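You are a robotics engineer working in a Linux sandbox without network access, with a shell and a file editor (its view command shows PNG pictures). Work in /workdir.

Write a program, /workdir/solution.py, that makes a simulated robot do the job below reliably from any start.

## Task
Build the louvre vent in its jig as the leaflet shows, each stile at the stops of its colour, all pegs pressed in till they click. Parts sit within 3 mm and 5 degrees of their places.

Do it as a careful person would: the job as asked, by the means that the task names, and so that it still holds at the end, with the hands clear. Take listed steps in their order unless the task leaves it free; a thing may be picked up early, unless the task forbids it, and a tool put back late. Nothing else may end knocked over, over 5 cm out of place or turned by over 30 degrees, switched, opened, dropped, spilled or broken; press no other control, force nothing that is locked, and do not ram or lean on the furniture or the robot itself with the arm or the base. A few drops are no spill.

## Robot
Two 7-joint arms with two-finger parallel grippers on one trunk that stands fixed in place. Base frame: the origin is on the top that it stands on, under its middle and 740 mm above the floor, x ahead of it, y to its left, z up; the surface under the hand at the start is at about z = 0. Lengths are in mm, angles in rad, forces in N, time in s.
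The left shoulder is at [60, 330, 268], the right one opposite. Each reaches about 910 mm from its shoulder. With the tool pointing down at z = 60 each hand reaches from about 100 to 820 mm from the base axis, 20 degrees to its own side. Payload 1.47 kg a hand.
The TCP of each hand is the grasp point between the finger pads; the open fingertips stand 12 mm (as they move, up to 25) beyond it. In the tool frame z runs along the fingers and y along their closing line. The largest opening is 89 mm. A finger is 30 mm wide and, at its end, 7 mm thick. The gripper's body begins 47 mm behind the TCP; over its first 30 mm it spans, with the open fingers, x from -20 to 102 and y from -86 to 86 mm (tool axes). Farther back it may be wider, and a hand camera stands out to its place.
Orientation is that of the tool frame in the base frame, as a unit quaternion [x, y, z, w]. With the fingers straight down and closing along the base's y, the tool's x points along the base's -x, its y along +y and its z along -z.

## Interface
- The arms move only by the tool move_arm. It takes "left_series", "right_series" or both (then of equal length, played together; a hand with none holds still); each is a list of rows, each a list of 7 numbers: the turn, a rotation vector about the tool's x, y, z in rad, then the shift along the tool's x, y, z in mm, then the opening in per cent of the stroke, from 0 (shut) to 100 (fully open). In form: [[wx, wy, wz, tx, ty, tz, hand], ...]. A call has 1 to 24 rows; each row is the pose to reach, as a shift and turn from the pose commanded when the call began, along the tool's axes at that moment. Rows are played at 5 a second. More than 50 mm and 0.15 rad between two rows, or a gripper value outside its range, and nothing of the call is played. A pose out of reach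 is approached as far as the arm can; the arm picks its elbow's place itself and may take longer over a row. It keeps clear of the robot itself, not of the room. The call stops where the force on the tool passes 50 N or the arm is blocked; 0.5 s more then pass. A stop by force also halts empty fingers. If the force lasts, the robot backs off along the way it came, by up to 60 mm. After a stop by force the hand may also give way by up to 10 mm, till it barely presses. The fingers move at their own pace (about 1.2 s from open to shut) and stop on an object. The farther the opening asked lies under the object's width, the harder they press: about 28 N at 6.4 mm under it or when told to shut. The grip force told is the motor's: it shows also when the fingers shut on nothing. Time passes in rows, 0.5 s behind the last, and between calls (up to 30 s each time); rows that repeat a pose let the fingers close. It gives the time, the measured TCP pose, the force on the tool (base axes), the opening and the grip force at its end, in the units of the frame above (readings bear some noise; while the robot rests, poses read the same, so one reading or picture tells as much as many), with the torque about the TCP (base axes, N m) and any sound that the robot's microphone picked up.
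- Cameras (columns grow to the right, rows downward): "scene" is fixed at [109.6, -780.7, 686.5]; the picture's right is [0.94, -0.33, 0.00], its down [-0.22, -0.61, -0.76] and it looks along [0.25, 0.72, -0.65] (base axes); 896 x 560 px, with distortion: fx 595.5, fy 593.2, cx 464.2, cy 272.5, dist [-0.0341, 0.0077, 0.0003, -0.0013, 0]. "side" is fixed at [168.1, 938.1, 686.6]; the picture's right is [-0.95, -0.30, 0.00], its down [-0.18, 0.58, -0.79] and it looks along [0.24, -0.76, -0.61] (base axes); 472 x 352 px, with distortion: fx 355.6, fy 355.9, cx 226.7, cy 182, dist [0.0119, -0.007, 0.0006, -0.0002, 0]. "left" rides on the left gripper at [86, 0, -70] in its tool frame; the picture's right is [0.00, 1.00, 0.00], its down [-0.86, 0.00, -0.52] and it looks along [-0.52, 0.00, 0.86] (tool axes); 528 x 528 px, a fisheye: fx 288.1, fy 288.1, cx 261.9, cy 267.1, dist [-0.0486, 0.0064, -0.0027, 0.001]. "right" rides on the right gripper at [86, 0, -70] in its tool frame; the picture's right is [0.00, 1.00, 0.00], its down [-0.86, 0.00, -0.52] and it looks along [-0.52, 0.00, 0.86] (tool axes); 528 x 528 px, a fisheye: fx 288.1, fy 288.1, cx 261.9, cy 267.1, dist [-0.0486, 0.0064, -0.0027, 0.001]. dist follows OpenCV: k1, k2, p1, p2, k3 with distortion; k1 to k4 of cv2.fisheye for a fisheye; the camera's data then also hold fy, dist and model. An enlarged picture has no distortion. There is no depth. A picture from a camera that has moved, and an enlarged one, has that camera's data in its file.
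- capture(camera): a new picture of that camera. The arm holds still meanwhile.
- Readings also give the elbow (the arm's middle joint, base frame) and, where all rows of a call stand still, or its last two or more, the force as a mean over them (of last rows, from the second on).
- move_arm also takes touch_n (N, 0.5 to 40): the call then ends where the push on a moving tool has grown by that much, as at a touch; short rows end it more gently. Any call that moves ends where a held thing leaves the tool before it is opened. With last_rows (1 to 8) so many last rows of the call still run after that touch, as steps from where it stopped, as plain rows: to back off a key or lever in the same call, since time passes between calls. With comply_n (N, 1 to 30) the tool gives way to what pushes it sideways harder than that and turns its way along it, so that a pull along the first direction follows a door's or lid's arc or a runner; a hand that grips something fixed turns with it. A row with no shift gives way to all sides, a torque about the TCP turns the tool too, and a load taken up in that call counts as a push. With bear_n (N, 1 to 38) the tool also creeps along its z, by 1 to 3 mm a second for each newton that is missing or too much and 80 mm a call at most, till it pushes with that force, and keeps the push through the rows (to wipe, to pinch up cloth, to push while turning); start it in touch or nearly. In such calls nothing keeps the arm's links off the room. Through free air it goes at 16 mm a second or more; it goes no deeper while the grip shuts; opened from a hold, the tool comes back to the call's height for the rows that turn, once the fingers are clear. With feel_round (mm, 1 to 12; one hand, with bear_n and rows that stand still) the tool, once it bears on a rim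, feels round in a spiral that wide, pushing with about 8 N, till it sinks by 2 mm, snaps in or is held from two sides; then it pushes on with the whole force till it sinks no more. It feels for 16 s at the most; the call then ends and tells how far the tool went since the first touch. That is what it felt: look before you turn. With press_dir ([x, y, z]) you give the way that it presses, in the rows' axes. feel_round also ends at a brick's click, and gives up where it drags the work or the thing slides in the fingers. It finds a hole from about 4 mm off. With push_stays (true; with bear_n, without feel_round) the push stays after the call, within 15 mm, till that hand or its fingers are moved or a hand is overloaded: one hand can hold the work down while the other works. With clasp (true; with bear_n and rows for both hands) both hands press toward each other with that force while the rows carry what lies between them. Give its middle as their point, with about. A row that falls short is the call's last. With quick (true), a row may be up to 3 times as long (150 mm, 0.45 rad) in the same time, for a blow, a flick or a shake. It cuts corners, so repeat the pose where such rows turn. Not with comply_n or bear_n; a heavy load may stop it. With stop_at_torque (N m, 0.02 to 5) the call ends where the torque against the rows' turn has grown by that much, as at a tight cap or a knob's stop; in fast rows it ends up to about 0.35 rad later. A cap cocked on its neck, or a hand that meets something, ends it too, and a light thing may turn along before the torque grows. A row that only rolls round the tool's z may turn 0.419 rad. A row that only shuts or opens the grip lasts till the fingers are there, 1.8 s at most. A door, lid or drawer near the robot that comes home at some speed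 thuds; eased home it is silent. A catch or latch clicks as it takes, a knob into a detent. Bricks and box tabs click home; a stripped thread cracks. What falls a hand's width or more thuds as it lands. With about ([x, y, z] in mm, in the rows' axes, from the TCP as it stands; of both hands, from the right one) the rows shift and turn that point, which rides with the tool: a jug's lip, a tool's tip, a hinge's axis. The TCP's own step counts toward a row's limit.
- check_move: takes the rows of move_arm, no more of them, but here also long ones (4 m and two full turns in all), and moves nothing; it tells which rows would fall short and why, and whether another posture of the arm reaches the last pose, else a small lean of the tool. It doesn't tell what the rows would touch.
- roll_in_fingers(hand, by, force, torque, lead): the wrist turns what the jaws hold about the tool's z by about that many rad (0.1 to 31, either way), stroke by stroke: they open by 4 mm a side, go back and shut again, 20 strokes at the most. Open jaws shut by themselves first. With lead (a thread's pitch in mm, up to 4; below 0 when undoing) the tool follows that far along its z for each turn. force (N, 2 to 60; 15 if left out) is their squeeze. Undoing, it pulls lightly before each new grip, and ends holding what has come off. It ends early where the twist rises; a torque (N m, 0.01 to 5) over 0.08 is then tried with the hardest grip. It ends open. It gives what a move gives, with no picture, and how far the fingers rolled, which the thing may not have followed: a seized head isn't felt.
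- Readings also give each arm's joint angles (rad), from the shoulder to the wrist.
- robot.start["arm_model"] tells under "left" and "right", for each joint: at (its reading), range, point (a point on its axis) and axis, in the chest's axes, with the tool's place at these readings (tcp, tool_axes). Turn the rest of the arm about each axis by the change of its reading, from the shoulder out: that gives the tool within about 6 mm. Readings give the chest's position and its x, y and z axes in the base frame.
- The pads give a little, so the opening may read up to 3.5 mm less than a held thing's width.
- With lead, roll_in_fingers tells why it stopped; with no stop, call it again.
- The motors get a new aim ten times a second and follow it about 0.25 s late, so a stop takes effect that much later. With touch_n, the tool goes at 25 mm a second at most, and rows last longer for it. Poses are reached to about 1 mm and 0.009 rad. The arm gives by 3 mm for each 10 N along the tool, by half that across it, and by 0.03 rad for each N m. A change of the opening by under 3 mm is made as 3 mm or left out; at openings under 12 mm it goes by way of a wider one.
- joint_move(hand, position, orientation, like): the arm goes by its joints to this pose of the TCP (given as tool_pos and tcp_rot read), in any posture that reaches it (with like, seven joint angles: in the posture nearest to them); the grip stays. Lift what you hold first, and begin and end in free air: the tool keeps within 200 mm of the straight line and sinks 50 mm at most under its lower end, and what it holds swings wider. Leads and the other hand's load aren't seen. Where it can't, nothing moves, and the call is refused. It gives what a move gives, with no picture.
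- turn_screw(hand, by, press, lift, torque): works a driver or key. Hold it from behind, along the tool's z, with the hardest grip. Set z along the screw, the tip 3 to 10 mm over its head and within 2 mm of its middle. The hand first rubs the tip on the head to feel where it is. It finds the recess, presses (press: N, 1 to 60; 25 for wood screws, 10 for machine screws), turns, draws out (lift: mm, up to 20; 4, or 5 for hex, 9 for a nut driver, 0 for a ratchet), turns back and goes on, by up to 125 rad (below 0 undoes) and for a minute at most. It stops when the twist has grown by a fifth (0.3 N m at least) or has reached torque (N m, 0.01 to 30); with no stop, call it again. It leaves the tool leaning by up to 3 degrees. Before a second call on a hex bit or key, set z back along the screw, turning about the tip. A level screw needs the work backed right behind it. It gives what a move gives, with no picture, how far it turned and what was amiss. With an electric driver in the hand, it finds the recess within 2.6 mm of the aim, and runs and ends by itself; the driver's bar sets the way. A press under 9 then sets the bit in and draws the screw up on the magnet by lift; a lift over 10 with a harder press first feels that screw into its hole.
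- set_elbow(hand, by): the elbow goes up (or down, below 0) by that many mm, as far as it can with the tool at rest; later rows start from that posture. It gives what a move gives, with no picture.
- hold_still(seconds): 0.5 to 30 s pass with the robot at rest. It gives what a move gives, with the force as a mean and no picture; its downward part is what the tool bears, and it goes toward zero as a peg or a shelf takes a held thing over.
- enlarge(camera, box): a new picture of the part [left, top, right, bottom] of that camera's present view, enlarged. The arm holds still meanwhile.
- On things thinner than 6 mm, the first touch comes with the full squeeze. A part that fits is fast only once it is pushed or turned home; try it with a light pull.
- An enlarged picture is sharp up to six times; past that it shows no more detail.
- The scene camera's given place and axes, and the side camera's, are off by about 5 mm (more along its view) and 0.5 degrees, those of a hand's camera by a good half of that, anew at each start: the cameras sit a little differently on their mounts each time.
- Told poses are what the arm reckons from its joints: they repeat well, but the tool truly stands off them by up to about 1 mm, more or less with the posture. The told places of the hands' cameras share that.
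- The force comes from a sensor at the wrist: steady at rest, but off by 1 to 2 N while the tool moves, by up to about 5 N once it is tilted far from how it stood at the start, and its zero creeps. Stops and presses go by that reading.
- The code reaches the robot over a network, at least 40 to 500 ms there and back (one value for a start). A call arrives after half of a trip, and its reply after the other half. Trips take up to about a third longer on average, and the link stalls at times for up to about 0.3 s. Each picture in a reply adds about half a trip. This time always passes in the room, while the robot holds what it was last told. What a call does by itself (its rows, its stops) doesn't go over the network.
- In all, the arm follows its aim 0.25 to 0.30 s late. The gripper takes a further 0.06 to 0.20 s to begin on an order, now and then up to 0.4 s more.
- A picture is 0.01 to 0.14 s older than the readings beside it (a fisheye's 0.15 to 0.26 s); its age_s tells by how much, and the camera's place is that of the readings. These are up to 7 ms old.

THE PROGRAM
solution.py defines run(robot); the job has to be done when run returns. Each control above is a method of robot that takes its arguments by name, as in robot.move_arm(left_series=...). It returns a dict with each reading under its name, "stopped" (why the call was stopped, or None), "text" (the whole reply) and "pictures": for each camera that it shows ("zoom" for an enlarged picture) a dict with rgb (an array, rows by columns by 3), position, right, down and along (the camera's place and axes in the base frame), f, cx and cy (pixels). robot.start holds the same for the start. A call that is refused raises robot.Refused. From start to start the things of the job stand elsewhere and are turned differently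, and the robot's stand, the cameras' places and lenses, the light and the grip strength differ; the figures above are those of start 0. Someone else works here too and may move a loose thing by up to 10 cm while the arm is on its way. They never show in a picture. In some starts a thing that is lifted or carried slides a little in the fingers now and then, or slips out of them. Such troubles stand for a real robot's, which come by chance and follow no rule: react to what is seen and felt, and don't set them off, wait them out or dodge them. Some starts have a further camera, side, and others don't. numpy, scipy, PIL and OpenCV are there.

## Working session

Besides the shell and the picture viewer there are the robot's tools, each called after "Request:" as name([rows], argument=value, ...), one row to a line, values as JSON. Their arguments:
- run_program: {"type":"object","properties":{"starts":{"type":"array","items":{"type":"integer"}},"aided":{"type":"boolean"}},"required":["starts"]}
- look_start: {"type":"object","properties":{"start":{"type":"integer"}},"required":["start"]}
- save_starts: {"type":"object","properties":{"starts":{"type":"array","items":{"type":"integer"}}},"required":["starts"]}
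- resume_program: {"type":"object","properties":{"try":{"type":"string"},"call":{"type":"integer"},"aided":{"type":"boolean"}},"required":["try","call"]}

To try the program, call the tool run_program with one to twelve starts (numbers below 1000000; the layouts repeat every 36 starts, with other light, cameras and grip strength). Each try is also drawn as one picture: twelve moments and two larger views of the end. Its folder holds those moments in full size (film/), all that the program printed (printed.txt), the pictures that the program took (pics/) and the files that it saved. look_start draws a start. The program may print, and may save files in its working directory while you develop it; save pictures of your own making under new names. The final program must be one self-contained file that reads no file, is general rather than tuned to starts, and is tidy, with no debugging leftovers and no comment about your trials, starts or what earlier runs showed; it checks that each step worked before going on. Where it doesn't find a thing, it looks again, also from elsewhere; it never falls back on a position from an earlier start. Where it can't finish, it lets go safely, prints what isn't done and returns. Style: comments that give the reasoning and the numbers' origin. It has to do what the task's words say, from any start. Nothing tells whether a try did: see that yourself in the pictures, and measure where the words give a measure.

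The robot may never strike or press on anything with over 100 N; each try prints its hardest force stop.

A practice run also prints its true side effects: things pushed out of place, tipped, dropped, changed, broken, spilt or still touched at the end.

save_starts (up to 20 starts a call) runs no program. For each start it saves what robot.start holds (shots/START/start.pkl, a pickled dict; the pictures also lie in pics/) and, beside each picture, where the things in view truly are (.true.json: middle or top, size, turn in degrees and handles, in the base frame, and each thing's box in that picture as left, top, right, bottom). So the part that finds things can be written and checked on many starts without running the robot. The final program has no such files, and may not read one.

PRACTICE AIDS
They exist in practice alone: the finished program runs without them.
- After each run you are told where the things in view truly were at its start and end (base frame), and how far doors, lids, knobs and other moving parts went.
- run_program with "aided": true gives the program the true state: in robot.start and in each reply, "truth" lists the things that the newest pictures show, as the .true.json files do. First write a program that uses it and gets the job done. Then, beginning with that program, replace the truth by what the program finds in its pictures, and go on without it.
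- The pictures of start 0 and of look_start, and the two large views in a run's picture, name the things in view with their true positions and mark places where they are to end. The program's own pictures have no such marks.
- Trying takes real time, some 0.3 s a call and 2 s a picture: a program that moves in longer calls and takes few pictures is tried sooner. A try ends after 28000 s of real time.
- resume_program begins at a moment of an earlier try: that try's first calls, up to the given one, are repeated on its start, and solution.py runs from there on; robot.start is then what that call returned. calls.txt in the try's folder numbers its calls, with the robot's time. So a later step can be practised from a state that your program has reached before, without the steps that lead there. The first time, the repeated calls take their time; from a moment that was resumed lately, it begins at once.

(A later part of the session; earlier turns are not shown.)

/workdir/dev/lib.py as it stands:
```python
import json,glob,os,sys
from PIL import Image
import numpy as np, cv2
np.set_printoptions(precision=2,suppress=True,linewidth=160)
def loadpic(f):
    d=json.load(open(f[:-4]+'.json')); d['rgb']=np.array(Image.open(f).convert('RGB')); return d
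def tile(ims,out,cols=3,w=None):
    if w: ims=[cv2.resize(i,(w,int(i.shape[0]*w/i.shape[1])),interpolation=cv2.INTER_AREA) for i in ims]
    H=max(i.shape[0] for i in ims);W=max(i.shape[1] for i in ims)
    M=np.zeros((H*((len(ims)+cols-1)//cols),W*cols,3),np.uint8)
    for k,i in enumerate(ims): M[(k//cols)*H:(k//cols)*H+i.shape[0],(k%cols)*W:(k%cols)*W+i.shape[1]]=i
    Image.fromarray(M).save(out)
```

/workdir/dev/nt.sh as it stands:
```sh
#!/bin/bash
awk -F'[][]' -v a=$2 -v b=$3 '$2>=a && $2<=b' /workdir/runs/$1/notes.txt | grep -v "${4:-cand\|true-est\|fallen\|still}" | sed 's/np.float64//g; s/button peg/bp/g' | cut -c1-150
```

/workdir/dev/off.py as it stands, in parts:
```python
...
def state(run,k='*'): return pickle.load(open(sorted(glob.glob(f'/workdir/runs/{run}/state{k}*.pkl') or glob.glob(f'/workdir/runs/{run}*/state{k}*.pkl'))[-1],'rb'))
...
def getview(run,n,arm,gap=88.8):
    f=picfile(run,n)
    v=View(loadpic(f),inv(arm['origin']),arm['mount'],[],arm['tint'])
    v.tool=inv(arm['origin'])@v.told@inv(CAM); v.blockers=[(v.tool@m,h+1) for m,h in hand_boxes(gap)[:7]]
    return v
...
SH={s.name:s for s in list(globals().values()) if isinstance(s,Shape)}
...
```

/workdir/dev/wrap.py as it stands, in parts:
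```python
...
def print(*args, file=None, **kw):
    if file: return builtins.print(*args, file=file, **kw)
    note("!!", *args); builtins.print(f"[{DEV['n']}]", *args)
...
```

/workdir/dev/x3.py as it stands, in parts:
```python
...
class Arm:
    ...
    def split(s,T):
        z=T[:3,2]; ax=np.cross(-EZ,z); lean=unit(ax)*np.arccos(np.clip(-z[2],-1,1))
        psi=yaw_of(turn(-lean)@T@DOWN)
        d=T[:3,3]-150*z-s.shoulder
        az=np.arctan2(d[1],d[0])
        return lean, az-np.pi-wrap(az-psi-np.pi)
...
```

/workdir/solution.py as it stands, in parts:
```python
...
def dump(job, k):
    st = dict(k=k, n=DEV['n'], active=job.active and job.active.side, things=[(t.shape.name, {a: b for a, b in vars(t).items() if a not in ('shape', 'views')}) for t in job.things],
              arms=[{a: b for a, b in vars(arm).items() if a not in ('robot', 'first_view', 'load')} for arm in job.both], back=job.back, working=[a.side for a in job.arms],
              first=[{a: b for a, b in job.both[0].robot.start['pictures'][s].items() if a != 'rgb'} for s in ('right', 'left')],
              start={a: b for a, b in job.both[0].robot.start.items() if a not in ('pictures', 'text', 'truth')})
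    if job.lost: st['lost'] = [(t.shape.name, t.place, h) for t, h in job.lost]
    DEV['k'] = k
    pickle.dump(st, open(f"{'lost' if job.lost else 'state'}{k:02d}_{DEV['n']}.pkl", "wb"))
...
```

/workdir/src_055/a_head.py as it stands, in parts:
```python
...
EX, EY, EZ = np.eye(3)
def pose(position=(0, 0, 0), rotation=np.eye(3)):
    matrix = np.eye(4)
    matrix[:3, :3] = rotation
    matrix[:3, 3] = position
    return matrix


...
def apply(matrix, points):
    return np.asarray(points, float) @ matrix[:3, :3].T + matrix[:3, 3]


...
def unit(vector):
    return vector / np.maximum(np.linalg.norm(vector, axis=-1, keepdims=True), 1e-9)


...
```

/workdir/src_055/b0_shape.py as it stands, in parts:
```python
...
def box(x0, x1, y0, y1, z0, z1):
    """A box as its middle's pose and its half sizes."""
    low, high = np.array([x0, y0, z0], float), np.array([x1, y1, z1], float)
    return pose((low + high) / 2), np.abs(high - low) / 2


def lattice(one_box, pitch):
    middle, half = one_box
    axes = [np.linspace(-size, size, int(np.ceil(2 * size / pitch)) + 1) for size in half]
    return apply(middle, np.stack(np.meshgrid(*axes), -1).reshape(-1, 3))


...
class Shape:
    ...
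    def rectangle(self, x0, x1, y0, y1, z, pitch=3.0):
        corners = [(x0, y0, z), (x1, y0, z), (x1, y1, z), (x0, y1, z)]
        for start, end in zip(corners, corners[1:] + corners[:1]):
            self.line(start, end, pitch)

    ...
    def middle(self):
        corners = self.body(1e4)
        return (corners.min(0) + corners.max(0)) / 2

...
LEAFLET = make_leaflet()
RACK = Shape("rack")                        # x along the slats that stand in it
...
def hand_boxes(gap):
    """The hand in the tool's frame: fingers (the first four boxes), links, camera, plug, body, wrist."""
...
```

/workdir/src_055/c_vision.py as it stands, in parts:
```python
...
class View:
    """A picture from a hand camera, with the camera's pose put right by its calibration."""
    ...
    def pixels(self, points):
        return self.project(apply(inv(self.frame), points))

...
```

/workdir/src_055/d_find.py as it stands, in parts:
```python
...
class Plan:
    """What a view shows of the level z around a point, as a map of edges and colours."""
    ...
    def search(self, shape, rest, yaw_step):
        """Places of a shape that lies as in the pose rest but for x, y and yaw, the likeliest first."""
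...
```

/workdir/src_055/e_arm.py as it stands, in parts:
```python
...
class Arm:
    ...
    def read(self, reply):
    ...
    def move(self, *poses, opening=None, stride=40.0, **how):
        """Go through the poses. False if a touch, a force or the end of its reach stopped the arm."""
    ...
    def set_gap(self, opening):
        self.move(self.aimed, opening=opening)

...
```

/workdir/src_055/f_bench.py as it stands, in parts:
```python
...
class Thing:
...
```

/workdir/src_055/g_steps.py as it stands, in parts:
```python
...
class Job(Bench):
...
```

```bash
cd /workdir && cat dev/off.py; python3 - <<'E'
import glob,re,numpy as np
# all moves with touch_n 4 (rescue grips): z reached, and whether "did not come"
for f in sorted(glob.glob('runs/05[1-6]*/log.txt')):
    N=open(f.replace('log','notes')).read()
    for l in open(f):
        if "'touch_n': 4}" in l:
            p=l.split(); n=int(p[0])
            m=re.search(r's [\d.]+ \[([^\]]*)\] \[([^\]]*)\] ([\d.]+) \[([^\]]*)\]',l)
            t=[x for x in re.findall(r'\[(\d+)\] take (<.*>) (.*)',N) if int(x[0])<=n][-1]
            bad=any(f'[{n+k}] !!' in N for k in (1,2,3))
            print(f[5:-8],n,p[2][0],np.array(m.group(1).split(),float),m.group(3),'stop' if 'stopped in' in l else '    ','BAD' if bad else '   ',t[1])
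E
```

```text
# offline helpers: load the sources, views with a run's calibration
import sys; sys.path.insert(0,'/workdir/dev')
from lib import *
import pickle
def note(*a): print(*a)
def show(*a): pass
for _f in sorted(glob.glob('/workdir/src/*.py')): exec(compile(open(_f).read(),_f,'exec'))
CAM=pose((86,0,-70),np.array([[0,1,0],[-0.8558,0,-0.5173],[-0.5173,0,0.8558]]).T)
def state(run,k='*'): return pickle.load(open(sorted(glob.glob(f'/workdir/runs/{run}/state{k}*.pkl') or glob.glob(f'/workdir/runs/{run}*/state{k}*.pkl'))[-1],'rb'))
def picfile(run,n):
    d=sorted(glob.glob(f'/workdir/runs/{run}*'))[0]
    if not os.path.exists(d+'/log.txt'): return glob.glob(f'{d}/pics/{n:03d}_*.png')[0]
    ns=[int(l.split()[0]) for l in open(d+'/log.txt') if l.split()[1] in ('capture','enlarge')]
    fs=sorted(glob.glob(d+'/pics/*.png'),key=lambda f:int(os.path.basename(f).split('_')[0]))
    return fs[len(fs)-len(ns):][ns.index(n)]
def getview(run,n,arm,gap=88.8):
    f=picfile(run,n)
    v=View(loadpic(f),inv(arm['origin']),arm['mount'],[],arm['tint'])
    v.tool=inv(arm['origin'])@v.told@inv(CAM); v.blockers=[(v.tool@m,h+1) for m,h in hand_boxes(gap)[:7]]
    return v
def overlay(view,items,s=2,others=()):
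    im=cv2.resize(view.rgb.astype(np.uint8),None,fx=s,fy=s,interpolation=cv2.INTER_CUBIC)
    for shape,place in items:
        _,px,*_=drawn_edges(view,shape,place,others)
        for u in px: cv2.circle(im,tuple(np.round(((u+0.5)*s-0.5)*16).astype(int)),14,(0,255,0),-1,cv2.LINE_AA,4)
    return im
import re
SH={s.name:s for s in list(globals().values()) if isinstance(s,Shape)}
def p6(t):
    v=np.array([float(x) for x in re.findall(r'-?\d+\.?\d*(?:e-?\d+)?',t)][:6]); v[:3]=np.radians(v[:3]); return from_six(v)
def f6(m): a=to_six(m); return f"<{np.degrees(a[:3]).round(1)} {a[3:].round(1)}>"
def events(run):
    d=sorted(glob.glob(f'/workdir/runs/{run}*'))[0]; st=state(run); arms={a['side']:a for a in st['arms']}
    for l in open(d+'/notes.txt'):
        m=re.match(r'\[(\d+)\] (\w+) (.*)',l)
        if not m: continue
        n,kind,rest=int(m[1]),m[2],m[3]
        if kind=='take': grip=p6(rest); wd=[float(x) for x in re.findall(r'\d+\.?\d*',rest[rest.index('>'):].replace('float64',''))]
        if kind=='confirm':
            m=re.match(r'(.*) (left|right) ',rest); shape,side=SH[m[1]],m[2]
        if kind in('confirm','held'): yield n,kind,shape,arms[side],grip,wd,rest
051_start32 679 l [526.2 125.2  25.1] 25.6          <[138.5  -0.7 114.3] [-17.    0.2  34.7]>
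051_start32 732 l [420.1 361.6  24.9] 26.0 stop     <[138.1  -0.2 115.3] [-17.1   0.1  34.5]>
051_start32 792 l [603.  298.6  30. ] 25.6 stop     <[127.  -16.5 106.6] [-21.7   6.9  35.2]>
051_start32 850 l [494.  384.   25.2] 26.0 stop     <[-137.8   -0.1 -115.8] [-17.1  -0.   34.4]>
051_start32 890 l [535.4  13.1  25.2] 16.4 stop     <[ -0.2 101.1   0.2] [-23.6  -0.1  -0.4]>
051_start33 729 l [570.4 269.5  25.2] 25.7 stop     <[-137.5   -0.3 -115.9] [-17.1  -0.1  34.4]>
051_start34 714 l [431.6 194.9  23.8] 48.9          <[-76.4  77.1 -64.5] [-18.1  13.2  22.5]>
051_start56 444 r [ 347.  -181.8   25.8] 19.9 stop     <[ 0.  89.6 -0. ] [-20.7   0.   -5.1]>
051_start56 798 r [645.1  14.3  25.4] 25.9 stop     <[-138.5   -0.5 -114.5] [-17.   -0.1  34.7]>
051_start57 651 l [470.9 207.2  25.4] 26.1 stop     <[-139.4   -0.1 -113.8] [-16.9  -0.   34.9]>
051_start57 737 l [472.7 403.4  25.2] 26.1 stop     <[137.7  -0.1 115.8] [-15.1   0.   46. ]>
051_start58 666 l [533.3 101.5  28.8] 25.9 stop     <[118.8  -0.4 134.9] [-21.7   0.1  27.7]>
051_start58 723 l [594.7 250.1  25.7] 26.4 stop     <[  0.3 101.   -0.3] [-17.    0.1  34.7]>
051_start58 774 l [655.8 297.7  25.6] 25.9 stop     <[138.9  -0.3 114.3] [-17.    0.1  34.7]>
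051_start62 606 r [ 592.6 -228.    26.3] 26.4 stop     <[  0.2 100.5  -0.2] [-17.    0.1  34.6]>
051_start64 829 l [549.8 379.3  25. ] 26.1 stop     <[139.   -0.5 114. ] [-17.    0.1  34.8]>
051_start65 723 l [470.2 149.4  28.8] 15.9 stop     <[  0.4 117.3  -0.2] [-22.9   0.1  19.5]>
051_start65 809 l [592.6 300.3  25.5] 25.5 stop     <[-137.9   -0.  -115.7] [-17.1  -0.   34.4]>
051_start66 663 l [549.7 223.1  25.6] 11.5 stop     <[  0.4 100.2  -0.4] [-23.2   0.2  -0.8]>
051_start66 713 l [650.3 228.8  25.3] 25.5          <[-139.1   -0.5 -113.8] [-16.9  -0.1  34.8]>
051_start66 766 l [613.3 317.   25.5] 26.5 stop     <[138.6  -0.4 114.5] [-17.    0.1  34.7]>
051_start67 648 l [528.3 177.6  28.4] 25.8 stop     <[  0.8 117.3  -0.5] [-19.1   0.3  42.3]>
051_start67 702 l [581.8 264.3  26.8] 11.6 stop     <[127.9 -16.2 105.7] [-23.9   7.6  12.6]>
051_start67 787 l [643.6 353.8  25. ] 25.5 stop     <[138.6  -0.4 114.5] [-17.    0.1  34.7]>
052_start13 676 l [550.6 198.4  25.9] 26.4 stop     <[136.8  -0.1 116.8] [-19.1   0.   22.4]>
052_start13 727 l [598.  197.7  29.9] 25.9 stop     <[-12.8  99.   15.2] [-21.7  -6.9  35.2]>
052_start14 755 l [621.9 260.9  25.2] 26.0          <[137.9  -0.3 115.5] [-17.1   0.1  34.4]>
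052_start14 808 l [616.7 359.2  25.2] 26.0          <[138.3  -0.4 114.9] [-17.    0.1  34.6]>
052_start15 645 l [416.8 203.8  25. ] 26.0 stop     <[  0.1 101.5  -0. ] [-16.9   0.   34.8]>
052_start15 696 l [515.8 189.   25.3] 16.8          <[  0.3 101.5  -0.3] [-21.2   0.1  12.3]>
052_start15 775 l [593.4 254.1  25.5] 25.6          <[ 0.3 99.9 -0.3] [-17.1   0.1  34.4]>
052_start15 830 l [414.5 333.6  25. ] 25.6 stop     <[138.1  -0.1 115.4] [-17.1   0.   34.5]>
052_start35 713 l [590.7 227.4  25.7] 25.5 stop     <[  0.1 100.2  -0.1] [-17.1   0.   34.5]>
052_start59 655 l [536.8 234.4  28.4] 16.8          <[ -0.4 117.1   0.2] [-25.   -0.2   6.8]>
052_start59 703 l [569.8 350.9  25. ] 25.5          <[ -0.4 100.6   0.3] [-17.   -0.1  34.6]>
052_start59 758 l [620.7 412.7  24.9] 25.5 stop     <[-138.7   -0.  -114.8] [-17.   -0.   34.6]>
052_start60 640 l [525.1 180.2  26. ] 26.0          <[ -0.7 100.9   0.6] [-17.   -0.2  34.7]>
052_start61 677 l [619.  291.7  29.8] 25.6          <[ 0.3 69.6 -0.4] [-23.6   0.2  22.7]>
052_start61 728 l [533.3 461.2  25.4] 25.9          <[-138.5   -0.5 -114.6] [-17.   -0.1  34.6]>
052_start63 642 r [550.1 -67.   29.1] 25.5 stop     <[127.7 -16.2 105.8] [-21.6   6.9  35.5]>
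052_start63 738 r [511.7  36.2  25. ] 25.8 stop     <[137.9  -0.  115.6] [-17.1   0.   34.4]>
052_start63 791 r [571.9 -10.3  25. ] 25.5 stop     <[ -0.3 100.6   0.3] [-17.   -0.1  34.6]>
052_start68 661 l [527.  125.3  26.1] 25.6 stop     <[138.5  -0.8 114.3] [-17.    0.2  34.7]>
052_start68 717 l [421.6 362.9  25.8] 25.6 stop     <[138.1  -0.2 115.2] [-17.1   0.1  34.5]>
052_start68 781 l [605.2 299.8  30.1] 25.6 stop     <[127.1 -16.5 106.5] [-21.7   6.9  35.2]>
052_start68 829 l [496.9 385.9  25.8] 26.0 stop     <[-138.    -0.1 -115.6] [-17.1  -0.   34.4]>
052_start69 790 l [432.4 314.7  24.3] 48.8 stop     <[-76.6  76.8 -64.3] [-18.2  13.   22.5]>
052_start70 833 l [403.3 189.6  25.3] 11.2 stop     <[137.7  -0.4 115.6] [-23.1   0.1  -0.9]>
052_start71 864 l [589.  226.7  25.3] 25.9 stop     <[  0.1 100.4  -0.1] [-17.1   0.1  34.5]>
053_start100 764 l [548.9 377.7  25. ] 26.0 stop     <[138.3  -0.5 114.8] [-17.    0.1  34.6]>
053_start101 622 l [458.3 149.1  28.7] 25.8          <[ -0.4 117.4   0.3] [-21.1  -0.2  30.7]>
053_start101 672 l [375.6 302.9  23.7] 49.0 stop     <[76.4 76.6 64.4] [-18.2  -0.   22.4]>
053_start101 719 l [592.3 300.3  25.4] 25.8 stop     <[-137.8   -0.  -115.8] [-17.1  -0.   34.4]>
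053_start102 729 l [552.8 221.2  26.4] 11.2 stop     <[  0.4 100.3  -0.4] [-23.2   0.2  -0.8]>
053_start102 780 l [649.4 225.4  26.3] 26.0 stop     <[-139.1   -0.5 -113.8] [-16.9  -0.1  34.8]>
053_start102 832 l [614.2 315.   26.2] 26.0 stop     <[138.7  -0.4 114.4] [-17.    0.1  34.7]>
053_start103 656 l [527.  179.3  28.4] 26.0          <[ -0.6 118.4   0.4] [-18.8  -0.2  42.7]>
053_start103 709 l [580.4 265.   27.2] 12.1          <[127.9 -16.2 105.5] [-23.9   7.6  12.6]>
053_start103 802 l [643.1 355.8  25. ] 25.7 stop     <[138.6  -0.4 114.5] [-17.    0.1  34.7]>
053_start93 676 l [470.7 206.3  25.5] 25.5 stop     <[-139.2   -0.2 -114. ] [-16.9  -0.   34.8]>
053_start93 760 l [475.  404.   25.2] 26.0 stop     <[138.1  -0.1 115.3] [-15.    0.   46.1]>
053_start94 645 l [533.9 100.7  28.9] 25.7 stop     <[118.5  -1.2 134.4] [-21.7   0.4  27.7]>
053_start94 701 l [594.  248.6  25.4] 26.0 stop     <[  0.3 101.   -0.2] [-17.    0.1  34.7]>
053_start94 752 l [654.6 297.   25.5] 26.4          <[138.9  -0.3 114.3] [-17.    0.1  34.7]>
053_start95 644 l [537.2 234.9  28.4] 17.3 stop     <[ -0.4 117.3   0.2] [-25.1  -0.2   6.9]>
053_start95 692 l [569.7 353.7  27. ] 25.6          <[ -0.3 100.7   0.3] [-17.   -0.1  34.6]>
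053_start95 746 l [620.8 413.1  25. ] 25.6 stop     <[138.6  -0.  114.8] [-17.    0.   34.6]>
053_start96 665 l [525.2 181.4  25.5] 25.9          <[ -0.7 101.    0.6] [-17.   -0.2  34.7]>
053_start97 710 l [619.8 291.3  30.2] 26.0          <[ 0.3 69.6 -0.4] [-23.6   0.2  22.7]>
053_start97 761 l [533.  461.6  25.3] 26.0 stop     <[138.6  -0.5 114.4] [-17.    0.1  34.7]>
053_start97 888 l [465.9  53.7  35.6] 11.5 stop BAD <[  0.2 116.9  -0.1] [-25.    0.1   6.7]>
053_start97 904 l [466.9  53.6  33.9] 16.7 stop     <[  0.2 116.9  -0.1] [-25.    0.1   6.7]>
053_start97 941 r [464.9  69.9  23. ] 48.7      BAD <[76.9 76.4 64. ] [-18.3   0.1  22.5]>
053_start97 971 l [465.2  71.6  24.2] 48.7      BAD <[76.9 76.5 63.9] [-18.3   0.1  22.5]>
053_start97 1003 r [465.   67.   34.3] 16.1 stop BAD <[  0.3 117.3  -0.2] [-22.9   0.1  19.5]>
053_start97 1031 l [465.7  69.8  34.3] 16.7 stop BAD <[  0.1 117.4  -0.1] [-22.9   0.   19.5]>
053_start98 604 r [ 591.1 -229.2   25.5] 25.5 stop     <[  0.2 100.7  -0.2] [-17.    0.1  34.6]>
053_start99 656 r [549.9 -68.9  29.4] 26.0 stop     <[127.8 -16.2 105.7] [-21.6   6.9  35.5]>
053_start99 701 r [ 166.  -415.1   32. ] 20.3 stop BAD <[153.8  -0.1  93.5] [-16.9   0.   54. ]>
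053_start99 726 r [ 166.2 -418.7   34.4] 20.8 stop BAD <[  0.1 117.   -0. ] [-17.2   0.   53.8]>
053_start99 752 r [ 165.4 -415.1   31.9] 21.3 stop BAD <[153.7  -0.   93.7] [-17.    0.   53.9]>
053_start99 778 r [ 165.8 -418.3   32.1] 20.8 stop BAD <[  0.1 116.4  -0.1] [-17.4   0.   53.7]>
053_start99 804 r [ 165.7 -414.6   31.9] 21.3 stop     <[153.5  -0.1  93.9] [-17.1   0.   53.9]>
053_start99 836 l [509.2  34.4  25. ] 26.0 stop     <[137.7  -0.  115.9] [-17.1   0.   34.4]>
053_start99 972 r [572.9 -11.5  25.6] 26.5 stop     <[ -0.2 100.    0.1] [-17.1  -0.1  34.4]>
054_start92 673 r [ 171.6 -465.8   29.3] 25.6 stop     <[-0.1 68.9  0.2] [-23.5  -0.1  22.4]>
054_start92 809 r [643.9  10.7  25.1] 26.4 stop     <[138.7  -0.4 114.4] [-17.    0.1  34.7]>
055_start97 858 l [467.   56.   31.4] 48.7 stop BAD <[76.7 76.3 64.1] [-18.2   9.1  22.4]>
055_start97 908 l [466.7  55.   24. ] 43.1          <[76.4 76.6 64.4] [-18.3   9.   22.4]>
056_start104 657 l [527.  125.5  25.8] 26.0          <[138.6  -0.8 114.2] [-17.    0.2  34.7]>
056_start104 710 l [420.6 362.8  25.3] 26.4 stop     <[138.   -0.2 115.4] [-17.1   0.   34.5]>
056_start104 800 l [604.7 299.2  29.8] 25.5          <[127.2 -16.4 106.5] [-21.6   6.9  35.3]>
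056_start104 848 l [494.6 385.4  25.5] 26.4 stop     <[-137.7   -0.1 -115.8] [-17.1  -0.   34.4]>
056_start105 683 l [429.8 310.1  24.4] 43.2 stop     <[-76.6  76.6 -64.3] [-18.2  13.   22.4]>
056_start105 735 l [570.6 268.   26.1] 25.6 stop     <[-137.6   -0.3 -115.8] [-17.1  -0.1  34.4]>
056_start105 974 l [238.4 608.7 295.8] 15.6          <[  0.  148.9  -0. ] [-18.    0.   46.7]>
056_start105 975 l [238.7 608.5 177.6] 15.6          <[  0.  148.9  -0. ] [-18.    0.   46.7]>
056_start105 976 l [238.8 608.5  58.8] 15.6          <[  0.  148.9  -0. ] [-18.    0.   46.7]>
056_start105 977 l [238.9 608.7  49.6] 15.6 stop     <[  0.  148.9  -0. ] [-18.    0.   46.7]>
056_start106 668 l [404.2 190.5  25.3] 16.8 stop     <[-137.9   -0.3 -115.4] [-23.1  -0.1  -0.9]>
056_start106 698 l [365.9 283.4  23.7] 48.8          <[-76.8  76.7 -64.1] [-18.3   9.   22.5]>
056_start106 767 l [390.6 288.6  25. ] 25.6 stop     <[138.3  -0.  115.2] [-19.2   0.   22.9]>
056_start106 928 r [528.4  23.3  24.6] 26.0 stop     <[-138.1   -0.1 -115.4] [-17.1  -0.   34.5]>
056_start106 1020 l [529.8 187.7  25.4] 26.4 stop     <[ -0.2 100.4   0.2] [-17.1  -0.1  34.5]>
056_start107 712 l [589.  227.5  25.6] 26.2 stop     <[  0.1 100.2  -0.1] [-17.1   0.   34.5]>
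056_start107 738 l [577.7 302.9  25.3] 25.9 stop     <[138.8  -0.2 114.5] [-17.    0.   34.7]>
056_start107 834 l [559.8 277.7  25.7] 20.6 stop     <[137.7  -1.  115. ] [-15.    0.2  46.1]>
056_start108 628 l [430.4 277.6  24.9] 26.1 stop     <[-137.9   -0.2 -115.4] [-17.1  -0.1  34.5]>
056_start108 689 l [563.7 245.9  28.9] 26.1 stop     <[127.  -16.4 106.8] [-21.7   6.9  35.2]>
056_start108 734 l [527.4 110.   24.7] 26.1 stop     <[137.8  -0.1 115.7] [-17.1   0.   34.4]>
056_start108 866 l [519.4  65.7  26.9] 16.8 stop     <[ -0.1 100.9   0.1] [-21.1  -0.   12. ]>
056_start108 885 l [527.9  76.5  25.7] 16.5 stop     <[ -0.3 100.8   0.3] [-23.5  -0.1  -0.5]>
056_start109 774 l [423.5 259.4  26.1] 16.8          <[  0.2 100.1  -0.2] [-23.1   0.1  -0.9]>
056_start109 824 l [562.2 207.2  24.9] 26.2          <[  0.  100.8  -0. ] [-17.    0.   34.6]>
056_start109 940 l [639.4 225.9  29.2] 26.9          <[ 20.3 115.2  23.2] [-19.2  -3.3  41.6]>
056_start109 962 l [660.3 225.8  24.5] 25.5          <[137.6  -0.  116. ] [-19.1   0.   22.7]>
056_start109 987 l [424.3 326.7  29.3] 20.3          <[ -0.4 117.3   0.2] [-17.   -0.1  53.9]>
056_start110 650 l [394.2 190.4  36.7] 43.2 stop BAD <[-77.1  76.7 -63.8] [-18.4  12.9  22.6]>
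056_start110 670 l [423.6 220.3  26.7] 16.5 stop     <[-138.6   -0.1 -114.7] [-21.  -0.  12.]>
056_start110 857 l [390.5 187.8  24.3] 48.9          <[-77.   76.9 -63.9] [-18.3  13.   22.6]>
056_start111 682 l [376.3 284.6  26. ] 26.0 stop     <[-139.4   -0.5 -113.5] [-19.3  -0.1  23.4]>
056_start111 751 l [599.1 289.3  29.2] 26.5 stop     <[-0.1 83.7  0.2] [-21.7  -0.1  28. ]>
056_start112 1850 l [558.4 296.8  26. ] 48.8          <[77.4 77.2 63.7] [-18.3   9.   22.7]>
056_start113 704 l [208.9  58.6  29.5] 21.2 stop BAD <[ -0.1 100.3   0.1] [-17.1  -0.   34.5]>
056_start113 730 r [209.2  55.5  28.5] 20.8 stop BAD <[-138.    -0.1 -115.5] [-17.1  -0.   34.5]>
056_start114 642 l [408.1 200.2  25.7] 17.2 stop     <[-137.7   -0.1 -115.9] [-20.8  -0.   11.6]>
056_start114 747 l [569.7 261.5  25.4] 26.4 stop     <[137.1  -0.1 116.6] [-17.2   0.   34.2]>
056_start114 859 l [515.  -32.7  31.5] 12.0 stop BAD <[-138.1   -0.1 -115.4] [-23.2  -0.   -0.8]>
056_start114 886 r [515.8 -37.3  30.5] 12.0 stop BAD <[  0.6 100.   -0.5] [-22.2   0.3   3.9]>
056_start115 695 l [532.2 159.9  28.7] 25.6 stop     <[-120.    -0.5 -133.7] [-21.7  -0.2  28.1]>
056_start115 747 l [571.  293.1  25.6] 25.6 stop     <[-138.5   -0.3 -114.7] [-19.2  -0.1  23. ]>
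056_start115 799 l [587.5 347.9  25.2] 25.6 stop     <[138.7  -0.3 114.5] [-17.    0.1  34.7]>
056_start115 876 l [209.8  76.7  24.7] 48.8          <[-76.8  76.1 -63.9] [-18.1 -13.2  22.4]>
```

```bash
cd /workdir && cat src/a_head.py src/b0_shape.py src/c_vision.py src/d_find.py src/e_arm.py > solution.py && cat >> solution.py <<'E'
def note(*a): pass
def run(robot):
    import pickle
    arm = Arm(robot, "right")
    cam = robot.start["pictures"]["scene"]
    eye = np.array(cam["position"]); spot = np.array([330., -330, 420])
    d = unit(spot - eye)
    # tool x along the line of sight (camera on the far side), fingers roughly down
    x = d; y = unit(np.cross(-EZ, x)); z = np.cross(x, y)
    tool = pose(spot, np.array([x, y, z]).T)
    arm.move(tool, tool)
    for gap in (88, 45, 12):
        arm.set_gap(gap)
        v = View(cam, np.eye(4), np.eye(4), [], arm.tint)
        px = v.pixels(apply(arm.tool, lattice(box(-1, 1, -100, 100, -110, 40), 1e4)))
        r = robot.enlarge(camera="scene", box=np.r_[px.min(0), px.max(0)].round().astype(int).tolist())
        pickle.dump((r["pictures"]["zoom"], arm.tool, arm.gap), open(f"g{gap}.pkl", "wb"))
E
```

```text
(no output)
```

Request:
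run_program(starts=[0], aided=true)

```text
start 0: the program ran to its end; ended at 9 s after 7 calls; force stops 0; side effects: none; picture: runs/057_start0/film.png
truly, at the start (base frame, mm): red-marked stile middle [383.0, -179.0, 20.0], turned -3.0 degrees; lapped rail middle [411.0, -323.0, 20.0], turned 90.0 degrees; cover bead middle [335.0, 402.0, 6.0], turned -4.0 degrees; blue-marked stile middle [339.0, -241.0, 20.0], turned 4.0 degrees; lapped rail middle [366.0, -413.0, 20.0], turned 77.0 degrees; cover bead middle [335.0, 534.0, 6.0], turned -151.0 degrees; louvre slat middle [242.0, 328.0, 30.0], turned 93.0 degrees; louvre slat middle [251.0, 300.0, 30.0], turned 93.0 degrees; louvre slat middle [261.0, 271.0, 30.0], turned 93.0 degrees; louvre slat middle [270.0, 242.0, 30.0], turned 93.0 degrees; louvre slat middle [279.0, 214.0, 30.0], turned 93.0 degrees; corner peg middle [472.0, 331.0, 35.0], turned -90.0 degrees; button peg middle [597.0, 386.0, 6.0], turned -50.0 degrees; corner peg middle [472.0, 297.0, 35.0], turned -90.0 degrees; button peg middle [421.0, 280.0, 6.0], turned 124.0 degrees; corner peg middle [472.0, 263.0, 35.0], turned -90.0 degrees
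truly, at the end (base frame, mm): red-marked stile middle [383.0, -179.0, 20.0], turned -3.0 degrees; lapped rail middle [411.0, -323.0, 20.0], turned 90.0 degrees; cover bead middle [335.0, 402.0, 6.0], turned -4.0 degrees; blue-marked stile middle [339.0, -241.0, 20.0], turned 4.0 degrees; lapped rail middle [366.0, -413.0, 20.0], turned 77.0 degrees; cover bead middle [335.0, 534.0, 6.0], turned -151.0 degrees; louvre slat middle [242.0, 328.0, 30.0], turned 93.0 degrees; louvre slat middle [251.0, 300.0, 30.0], turned 93.0 degrees; louvre slat middle [261.0, 271.0, 30.0], turned 93.0 degrees; louvre slat middle [270.0, 242.0, 30.0], turned 93.0 degrees; louvre slat middle [279.0, 214.0, 30.0], turned 93.0 degrees; corner peg middle [472.0, 331.0, 35.0], turned -90.0 degrees; button peg middle [597.0, 386.0, 6.0], turned -50.0 degrees; corner peg middle [472.0, 297.0, 35.0], turned -90.0 degrees; button peg middle [421.0, 280.0, 6.0], turned 124.0 degrees; corner peg middle [472.0, 263.0, 35.0], turned -90.0 degrees
```

```bash
cd /workdir && cat > dev/hand2.py <<'E'
import sys; sys.path.insert(0,'/workdir/dev')
from off import *
ims=[]
for g in (88,45,12):
    p,tool,gap=pickle.load(open(f'/workdir/runs/057_start0/g{g}.pkl','rb'))
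    v=View(p,np.eye(4),np.eye(4),[],np.ones(3)*100)
    # rectify onto the tool's x=0 plane, 4 px/mm
    ys=np.arange(-100,100,.25); zs=np.arange(-110,40,.25)
    Y,Z=np.meshgrid(ys,zs); P=apply(tool,np.c_[0*Y.ravel(),Y.ravel(),Z.ravel()])
    px=v.pixels(P).reshape(*Y.shape,2).astype(np.float32)
    im=cv2.remap(p['rgb'].astype(np.uint8),px[...,0],px[...,1],cv2.INTER_LINEAR)
    im=np.clip(255*(im/255.)**.55,0,255).astype(np.uint8)
    pickle.dump((im,gap),open(f'/tmp/h{g}.pkl','wb'))
    dy,dz=float(sys.argv[1]),float(sys.argv[2])
    for m,h in hand_boxes(gap):
        if abs(m[0,3])>5: continue
        a=((m[1,3]-h[1]+100+dy)*4,(m[2,3]-h[2]+110+dz)*4); b=((m[1,3]+h[1]+100+dy)*4,(m[2,3]+h[2]+110+dz)*4)
        cv2.rectangle(im,tuple(map(int,a)),tuple(map(int,b)),(0,255,0),1)
    ims.append(im)
cv2.imwrite('/tmp/a.png',np.vstack([np.hstack(ims[:2]),np.hstack([ims[2],0*ims[2]])])[...,::-1])
E
python3 dev/hand2.py 0 0
```

```text
(no output)
```

View /tmp/a.png

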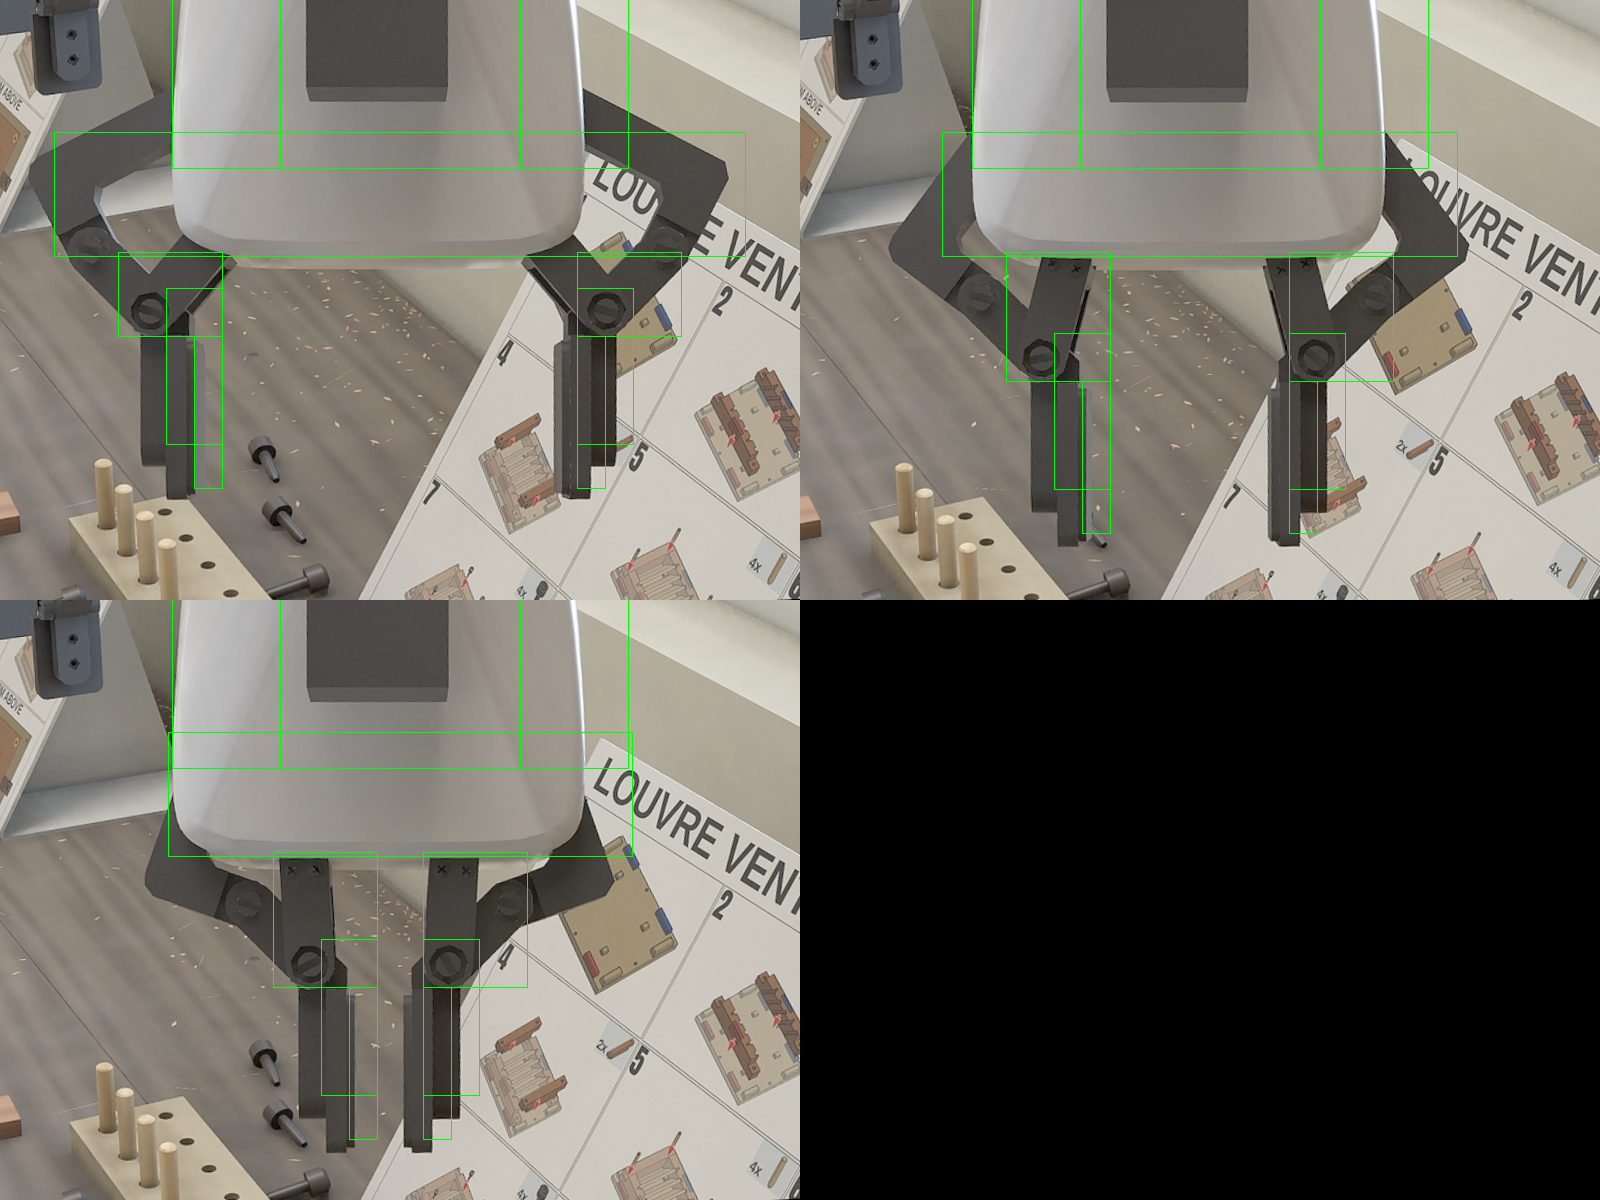

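```bash
cd /workdir && dev/nt.sh 056_start112 785 1910 'cand\|true-est\|still\|fallen\|confirm' | awk '!/close/ || $NF>0.5' | head -60
```

```text
[793] DROPPED bp <[-17.5  32.6 111.9] [-100.8  184.8   54.7]>
[794] !! bp: the bp slipped out of the fingers
[850] close [180.25 196.89   5.66] 0.64
[851] close [180.11 197.01   5.79] 0.71
[900] close [-123.72  134.18    6.75] 0.54
[907] close [197.54 354.94   4.78] 0.73
[913] close [-64.08 170.74   6.06] 0.57
[1055] take <[-173.9   46.6    0. ] [ 0.  -0.  52.4]> ((16.0), (26.0), 0, 0)
[1061] !! bp: the bp is not where it was seen
[1087] close [197.62 353.47   4.85] 0.81
[1088] close [197.73 353.48   4.71] 0.79
[1101] close [197.31 352.47   5.79] 0.77
[1102] close [197.74 352.89   5.47] 0.78
[1118] close [180.09 197.69   5.83] 0.69
[1119] close [180.35 197.55   5.48] 0.73
[1120] close [-108.74  147.35    7.92] 0.58
[1134] close [196.19 352.88   5.17] 0.70
[1135] close [196.19 353.04   5.2 ] 0.71
[1152] close [198.98 354.41   5.03] 0.79
[1153] close [-71.87 176.18   8.22] 0.61
[1166] close [197.86 353.71   4.9 ] 0.81
[1179] close [197.31 354.65   4.91] 0.71
[1187] close [-64.   170.74   5.7 ] 0.57
[1231] close [ 92.27 318.09   8.27] 0.66
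[1330] take <[ 0.2 88.3 -0.2] [-20.2   0.1  29.3]> ((16.0), (26.0), 1.2, 2)
[1335] !! bp: the bp is not where it was seen
[1361] close [183.52 196.08   5.63] 0.81
[1362] close [-67.35 146.64   7.98] 0.59
[1389] close [181.8  197.11   6.27] 0.79
[1429] take <[-12.  140.6   4.2] [-19.1  -3.3  44.9]> ((16.0), (26.0), (1.522804156129418), 0)
[1437] !! bp: the bp is not where it was seen
[1465] close [181.67 197.27   5.22] 0.74
[1466] close [197.93 353.61   4.75] 0.80
[1480] close [197.62 352.74   5.42] 0.79
[1496] close [181.91 197.43   6.49] 0.74
[1509] close [196.53 353.09   5.17] 0.69
[1510] close [196.42 353.08   5.21] 0.70
[1525] close [198.74 354.35   5.18] 0.75
[1538] close [181.24 197.37   5.15] 0.72
[1539] close [181.28 197.39   5.12] 0.72
[1615] close [ -9.7  148.05   8.1 ] 0.60
[1703] take <[  0.3 142.2  -0.1] [-19.    0.1  45.3]> ((16.0), (21.0), (2.163737460524285), 0)
[1717] !! bp: the bp slipped out of the fingers
[1730] close [-207.55  160.51    6.76] 0.71
[1738] take <[ -0.2 135.6   0.1] [-19.6  -0.1  44.2]> ((16.0), (26.0), (2.14201506781394), 0)
[1760] held 0.78 <[-0.7  1.   0. ] [-1.6  1.  -0.9]>
[1760] holder 0.74 <[-0.1 -0.   0. ] [-0.1 -0.2 -0.1]>
[1762] in 16.39 <[-0.2  0.   0. ] [0.8 0.4 0.3]> [1.3 0.2 0.5] [-0.48 -0.49  0.  ]
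[1765] in 16.39 <[ 0.2 -0.1  0.1] [ -0.9  -0.5 -15.9]> [ 0.9 -0.4  6. ] [ 0.97 -0.54  0.35]
[1769] ===== 24 bp 3880s
[1777] touch <[0.  0.  0.2] [ 0.2  0.2 -9. ]> [-0.1  0.1 -0.1]
[1778] press <[-0.2  0.2 -0. ] [ 1.5 -0.5  0.4]> [-0.1 -0.9 19.7] 1
[1779] ===== 25 bp 3906s
[1792] take <[ -0.  148.6   0. ] [-18.1  -0.   46.6]> ((16.0), (26.0), 0.0, 0)
[1807] held 0.73 <[-3.3 -0.4 -0. ] [ 0.9 -1.2 -0.9]>
[1807] holder 0.70 <[-0. -0. -0.] [0.  0.1 0. ]>
[1809] in 17.19 <[-0.1 -0.1  0.1] [  0.9   0.6 -17.1]> [-0.1  1.4  2.5] [-0.15 -0.23  0.  ]
[1813] ===== 26 bp 4000s
[1818] touch <[-0.1 -0.1  0.2] [ 0.2  0.8 -8.6]> [ 0.1  0.6 -0.4]
[1819] press <[-0.1  0.1  0.2] [0.  1.2 0.6]> [-1.3  3.1 22.3] 1
```

```bash
cd /workdir && dev/nt.sh 056_start112 1819 1930 'cand\|true-est\|still\|fallen' | head -30; cd runs/056_start112; ls o18[5-9]* o19[01]* | tr '\n' ' '; ls o1615* o1330* o133[1-5]* o106* o143*| tr '\n' ' '
```

```text
[1819] press <[-0.1  0.1  0.2] [0.  1.2 0.6]> [-1.3  3.1 22.3] 1
[1820] ===== 27 bp 4023s
[1826] take <[ 0.  89.9 -0. ] [-27.5   0.    4.1]> (0, 0, 0, 0)
[1830] confirm bp left 0.70 <[ 0.1 -0.6 -0. ] [ 1.5  0.  -0. ]>
[1832] drag [17.71 -3.2   0.  ] <[-0.3  0.3 -0.1] [ 1.6 19.2  4. ]> [0.2 2.1 3.7]
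[1833] !! bp: the bp had to be drawn into the open
[1844] close [182.95 282.11   7.02] 0.63
[1846] take <[77.4 77.2 63.7] [-18.3   9.   22.7]> ((38.4), (48.4), 5.125, 2)
[1849] confirm bp left 0.63 <[1.  0.5 0. ] [0.4 0.6 0. ]>
[1851] confirm bp left 0.66 <[-0.4 -0.4  0. ] [0.6 0.  0.5]>
[1856] DROPPED bp <[ 55.   65.1 -66.3] [141.1 375.9  55.1]>
[1857] !! bp: the bp slipped out of the fingers
[1870] close [154.94 356.06   4.01] 0.75
[1872] take <[ -0.4 148.8   0.1] [-18.   -0.1  46.7]> ((16.0), (26.0), 0.0, 0)
[1876] confirm bp left 0.68 <[ 0.1 -0.4  0. ] [1.  0.9 1. ]>
[1878] confirm bp left 0.65 <[0.1 0.5 0. ] [-1.1 -0.4  0.5]>
[1885] held 0.75 <[-1.4  0.2  0. ] [0.7 0.4 0.3]>
[1885] holder 0.76 <[ 0.  -0.  -0.1] [-0.  -0.1  0. ]>
[1887] in 16.29 <[-0.1  0.  -0. ] [  0.2   0.6 -16.1]> [-1.   0.3  1.2] [-0.64  0.28  0.  ]
[1891] ===== 28 bp 4238s
[1896] touch <[0.  0.1 0.1] [ 0.1 -0.5 -7.2]> [ 0.1  0.1 -0.6]
[1897] press <[-0.1  0.5  0.1] [ 0.4 -1.   1.9]> [-2.1  1.8 22. ] 1
[1898] ===== 29 bp 4265s
[1902] !! bp: no hand can bring the bp to its place
[1906] !! bp: no hand can bring the bp to its place
[1924] !! bp: no hand can bring the bp to its place
[1928] !! bp: no hand can bring the bp to its place
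o1851_take.jpg o1863_still.jpg o1870_close.jpg o1876_take.jpg o1878_take.jpg o1885_held.jpg o1891_freed.jpg o1902_still.jpg o1906_still.jpg o1061_take.jpg o1066_still.jpg o1335_take.jpg o1437_take.jpg o1615_close.jpg ls: cannot access 'o1330*': No such file or directory
```

```bash
cd /workdir && cat > dev/job.py <<'E'
import sys; sys.path.insert(0,'/workdir/dev')
from off import *
class Fake:
    class Refused(Exception): pass
    def check_move(self,**k): return dict(text='ok')
def load(path):
    st=pickle.load(open(glob.glob(path)[0],'rb')); r=Fake()
    r.start=dict(st['start'], text='', pictures={s: dict(p, rgb=np.zeros((528, 528, 3), np.uint8) + 60) for s, p in zip(('right', 'left'), st['first'])})
    job=Job(r); job.back,job.arms=st['back'],[a for a in job.both if a.side in st['working']]
    for arm,d in zip(job.both,st['arms']):
        vars(arm).update(d)
        if arm.side==st['active']: job.active=arm
    for name,d in st['things']:
        t=Thing(SH[name],None); vars(t).update(d); job.things.append(t)
    job.use=lambda arm:None; job.freshen=lambda arm:None
    return job
E
python3 - <<'E'
import sys; sys.path.insert(0,'/workdir/dev')
from job import *
job=load('/workdir/runs/056_start112/state29*')
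for t in job.things:
    if not t.fixed or t.shape in (LEAFLET,RACK): print(t.shape.name,t.middle.round(1),t.place[:3,2].round(2),len(t.views))
print(job.back)
E
grep "^2114\|^210[0-9]" runs/056_start112/truth.txt | tail -1 | tr '(' '\n' | grep button; grep -o "('button peg', \[[^]]*\])" runs/056_start112/truth.txt | sed 's/np.float64//g' | tr -d '()' | awk -F'[][,]' '{printf "%d %d %d\n",$3/8,$4/8,$5/8}' | sort | uniq -c | sort -rn | head -12; ls runs/056_start112/film | tail -4
```

```text
leaflet [308.8  42.9 131.1] [-0.02 -0.    1.  ] 0
peg block [123.9 265.6   9. ] [ 0. -0.  1.] 0
rack [-38.7 248.1  11. ] [0. 0. 1.] 0
button peg [-45.9 218.8  30.6] [-0.24  0.74  0.63] 0
405.7120111768222
'button peg', [273.0, -39.0, 57.0]), 
'button peg', [456.0, 69.0, 57.0]), 
   1830 67 37 1
   1798 70 46 0
    295 34 -4 7
    219 57 8 7
     24 65 46 0
     21 68 37 0
     10 34 -5 8
      9 57 8 8
      2 70 45 5
      2 68 37 5
      2 65 46 5
      2 57 8 11
08_2028s.png
09_2628s.png
10_2917s.png
11_3384s.png
```

```bash
cd /workdir && dev/nt.sh 056_start112 794 850 'cand\|true-est\|still' | awk '!/fallen/ || $(NF-3)>0.33' | head -30; cd runs/056_start112; ls o07[9]* o08[0-4]* | tr '\n' ' '; python3 - <<'E'
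import sys; sys.path.insert(0,'/workdir/dev')
from off import *
L=[l.split() for l in open('log.txt')]
caps=[int(l[0]) for l in L if l[1]=='capture' and 794<int(l[0])<850]; print(caps)
st=state('056_start112'); arms={a['side']:a for a in st['arms']}
ims=[]
for n in caps[:4]:
    side='left' if 'left' in ' '.join(L[n-1][:6]) else 'right'
    v=getview('056_start112',n,arms[side]); p=Plan(v,(-10,150),110,6,0.5) if 0 else None
    u=v.pixels(np.array([[-9.7,148,8.]]))[0].astype(int); print(n,v.eye.round(),u)
    im=np.pad(v.rgb.astype(np.uint8),((80,80),(80,80),(0,0)))[max(u[1],0):u[1]+160,max(u[0],0):u[0]+160]
    ims.append(cv2.resize(im,(480,480),interpolation=cv2.INTER_CUBIC)[...,::-1])
ims.append(cv2.resize(cv2.imread('o1615_close.jpg'),(480,480)));ims.append(cv2.resize(cv2.imread('o1061_take.jpg'),(480,480)))
while len(ims)<6: ims.append(0*ims[0])
cv2.imwrite('/tmp/a.png',np.vstack([np.hstack(ims[:3]),np.hstack(ims[3:6])]))
E
```

```text
[794] !! bp: the bp slipped out of the fingers
[806] fallen bp <[-49.8  27.3  85.8] [-40.3 204.7  15.9]> 0.89 1.00 False False
[807] fallen bp <[177.7   0.   10.1] [-53.7 228.7  72. ]> 0.41 0.50 False False
[808] fallen bp <[-114.7   -0.3  135.1] [-48.6 148.7  -1.6]> 0.45 1.00 False False
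[813] fallen bp <[-1.2 -1.9  0.1] [-54.  226.1  26.4]> 0.35 0.50 False False
[818] close [-10.81 164.49   8.13] 0.26
[819] close [178.26 349.09  18.83] 0.22
[820] fallen bp <[  9.   66.1 -14.6] [-75.4 236.6  25. ]> 0.41 1.00 True True
[821] fallen bp <[ 115.3    0.9 -135.8] [-12.9 232.3  18.8]> 0.43 1.00 False False
[823] fallen bp <[-169.3   -0.7    2.3] [-49.  219.7  71.7]> 0.34 0.50 False False
[832] close [-80.8  171.54   8.94] 0.29
[833] close [185.37 341.7    6.11] 0.42
[834] close [-69.3  171.86   6.33] 0.40
[835] close [175.57 345.85  17.31] 0.28
[836] fallen bp <[-54.3  60.3  84.6] [-46.6 197.7  28.7]> 0.66 1.00 False True
[837] fallen bp <[-49.2  81.6  86.2] [-55.4 189.6  42.8]> 0.58 1.00 False False
[850] close [180.25 196.89   5.66] 0.64
o0800_still.jpg o0818_close.jpg o0819_close.jpg o0832_close.jpg o0833_close.jpg o0834_close.jpg o0835_close.jpg [805, 817, 831, 849]
805 [-119.  220.  267.] [123 117]
817 [-106.  121.  267.] [188 188]
831 [-197.   41.  267.] [168 288]
849 [-31. 253. 266.] [236   9]ls: cannot access 'o07[9]*': No such file or directory
```

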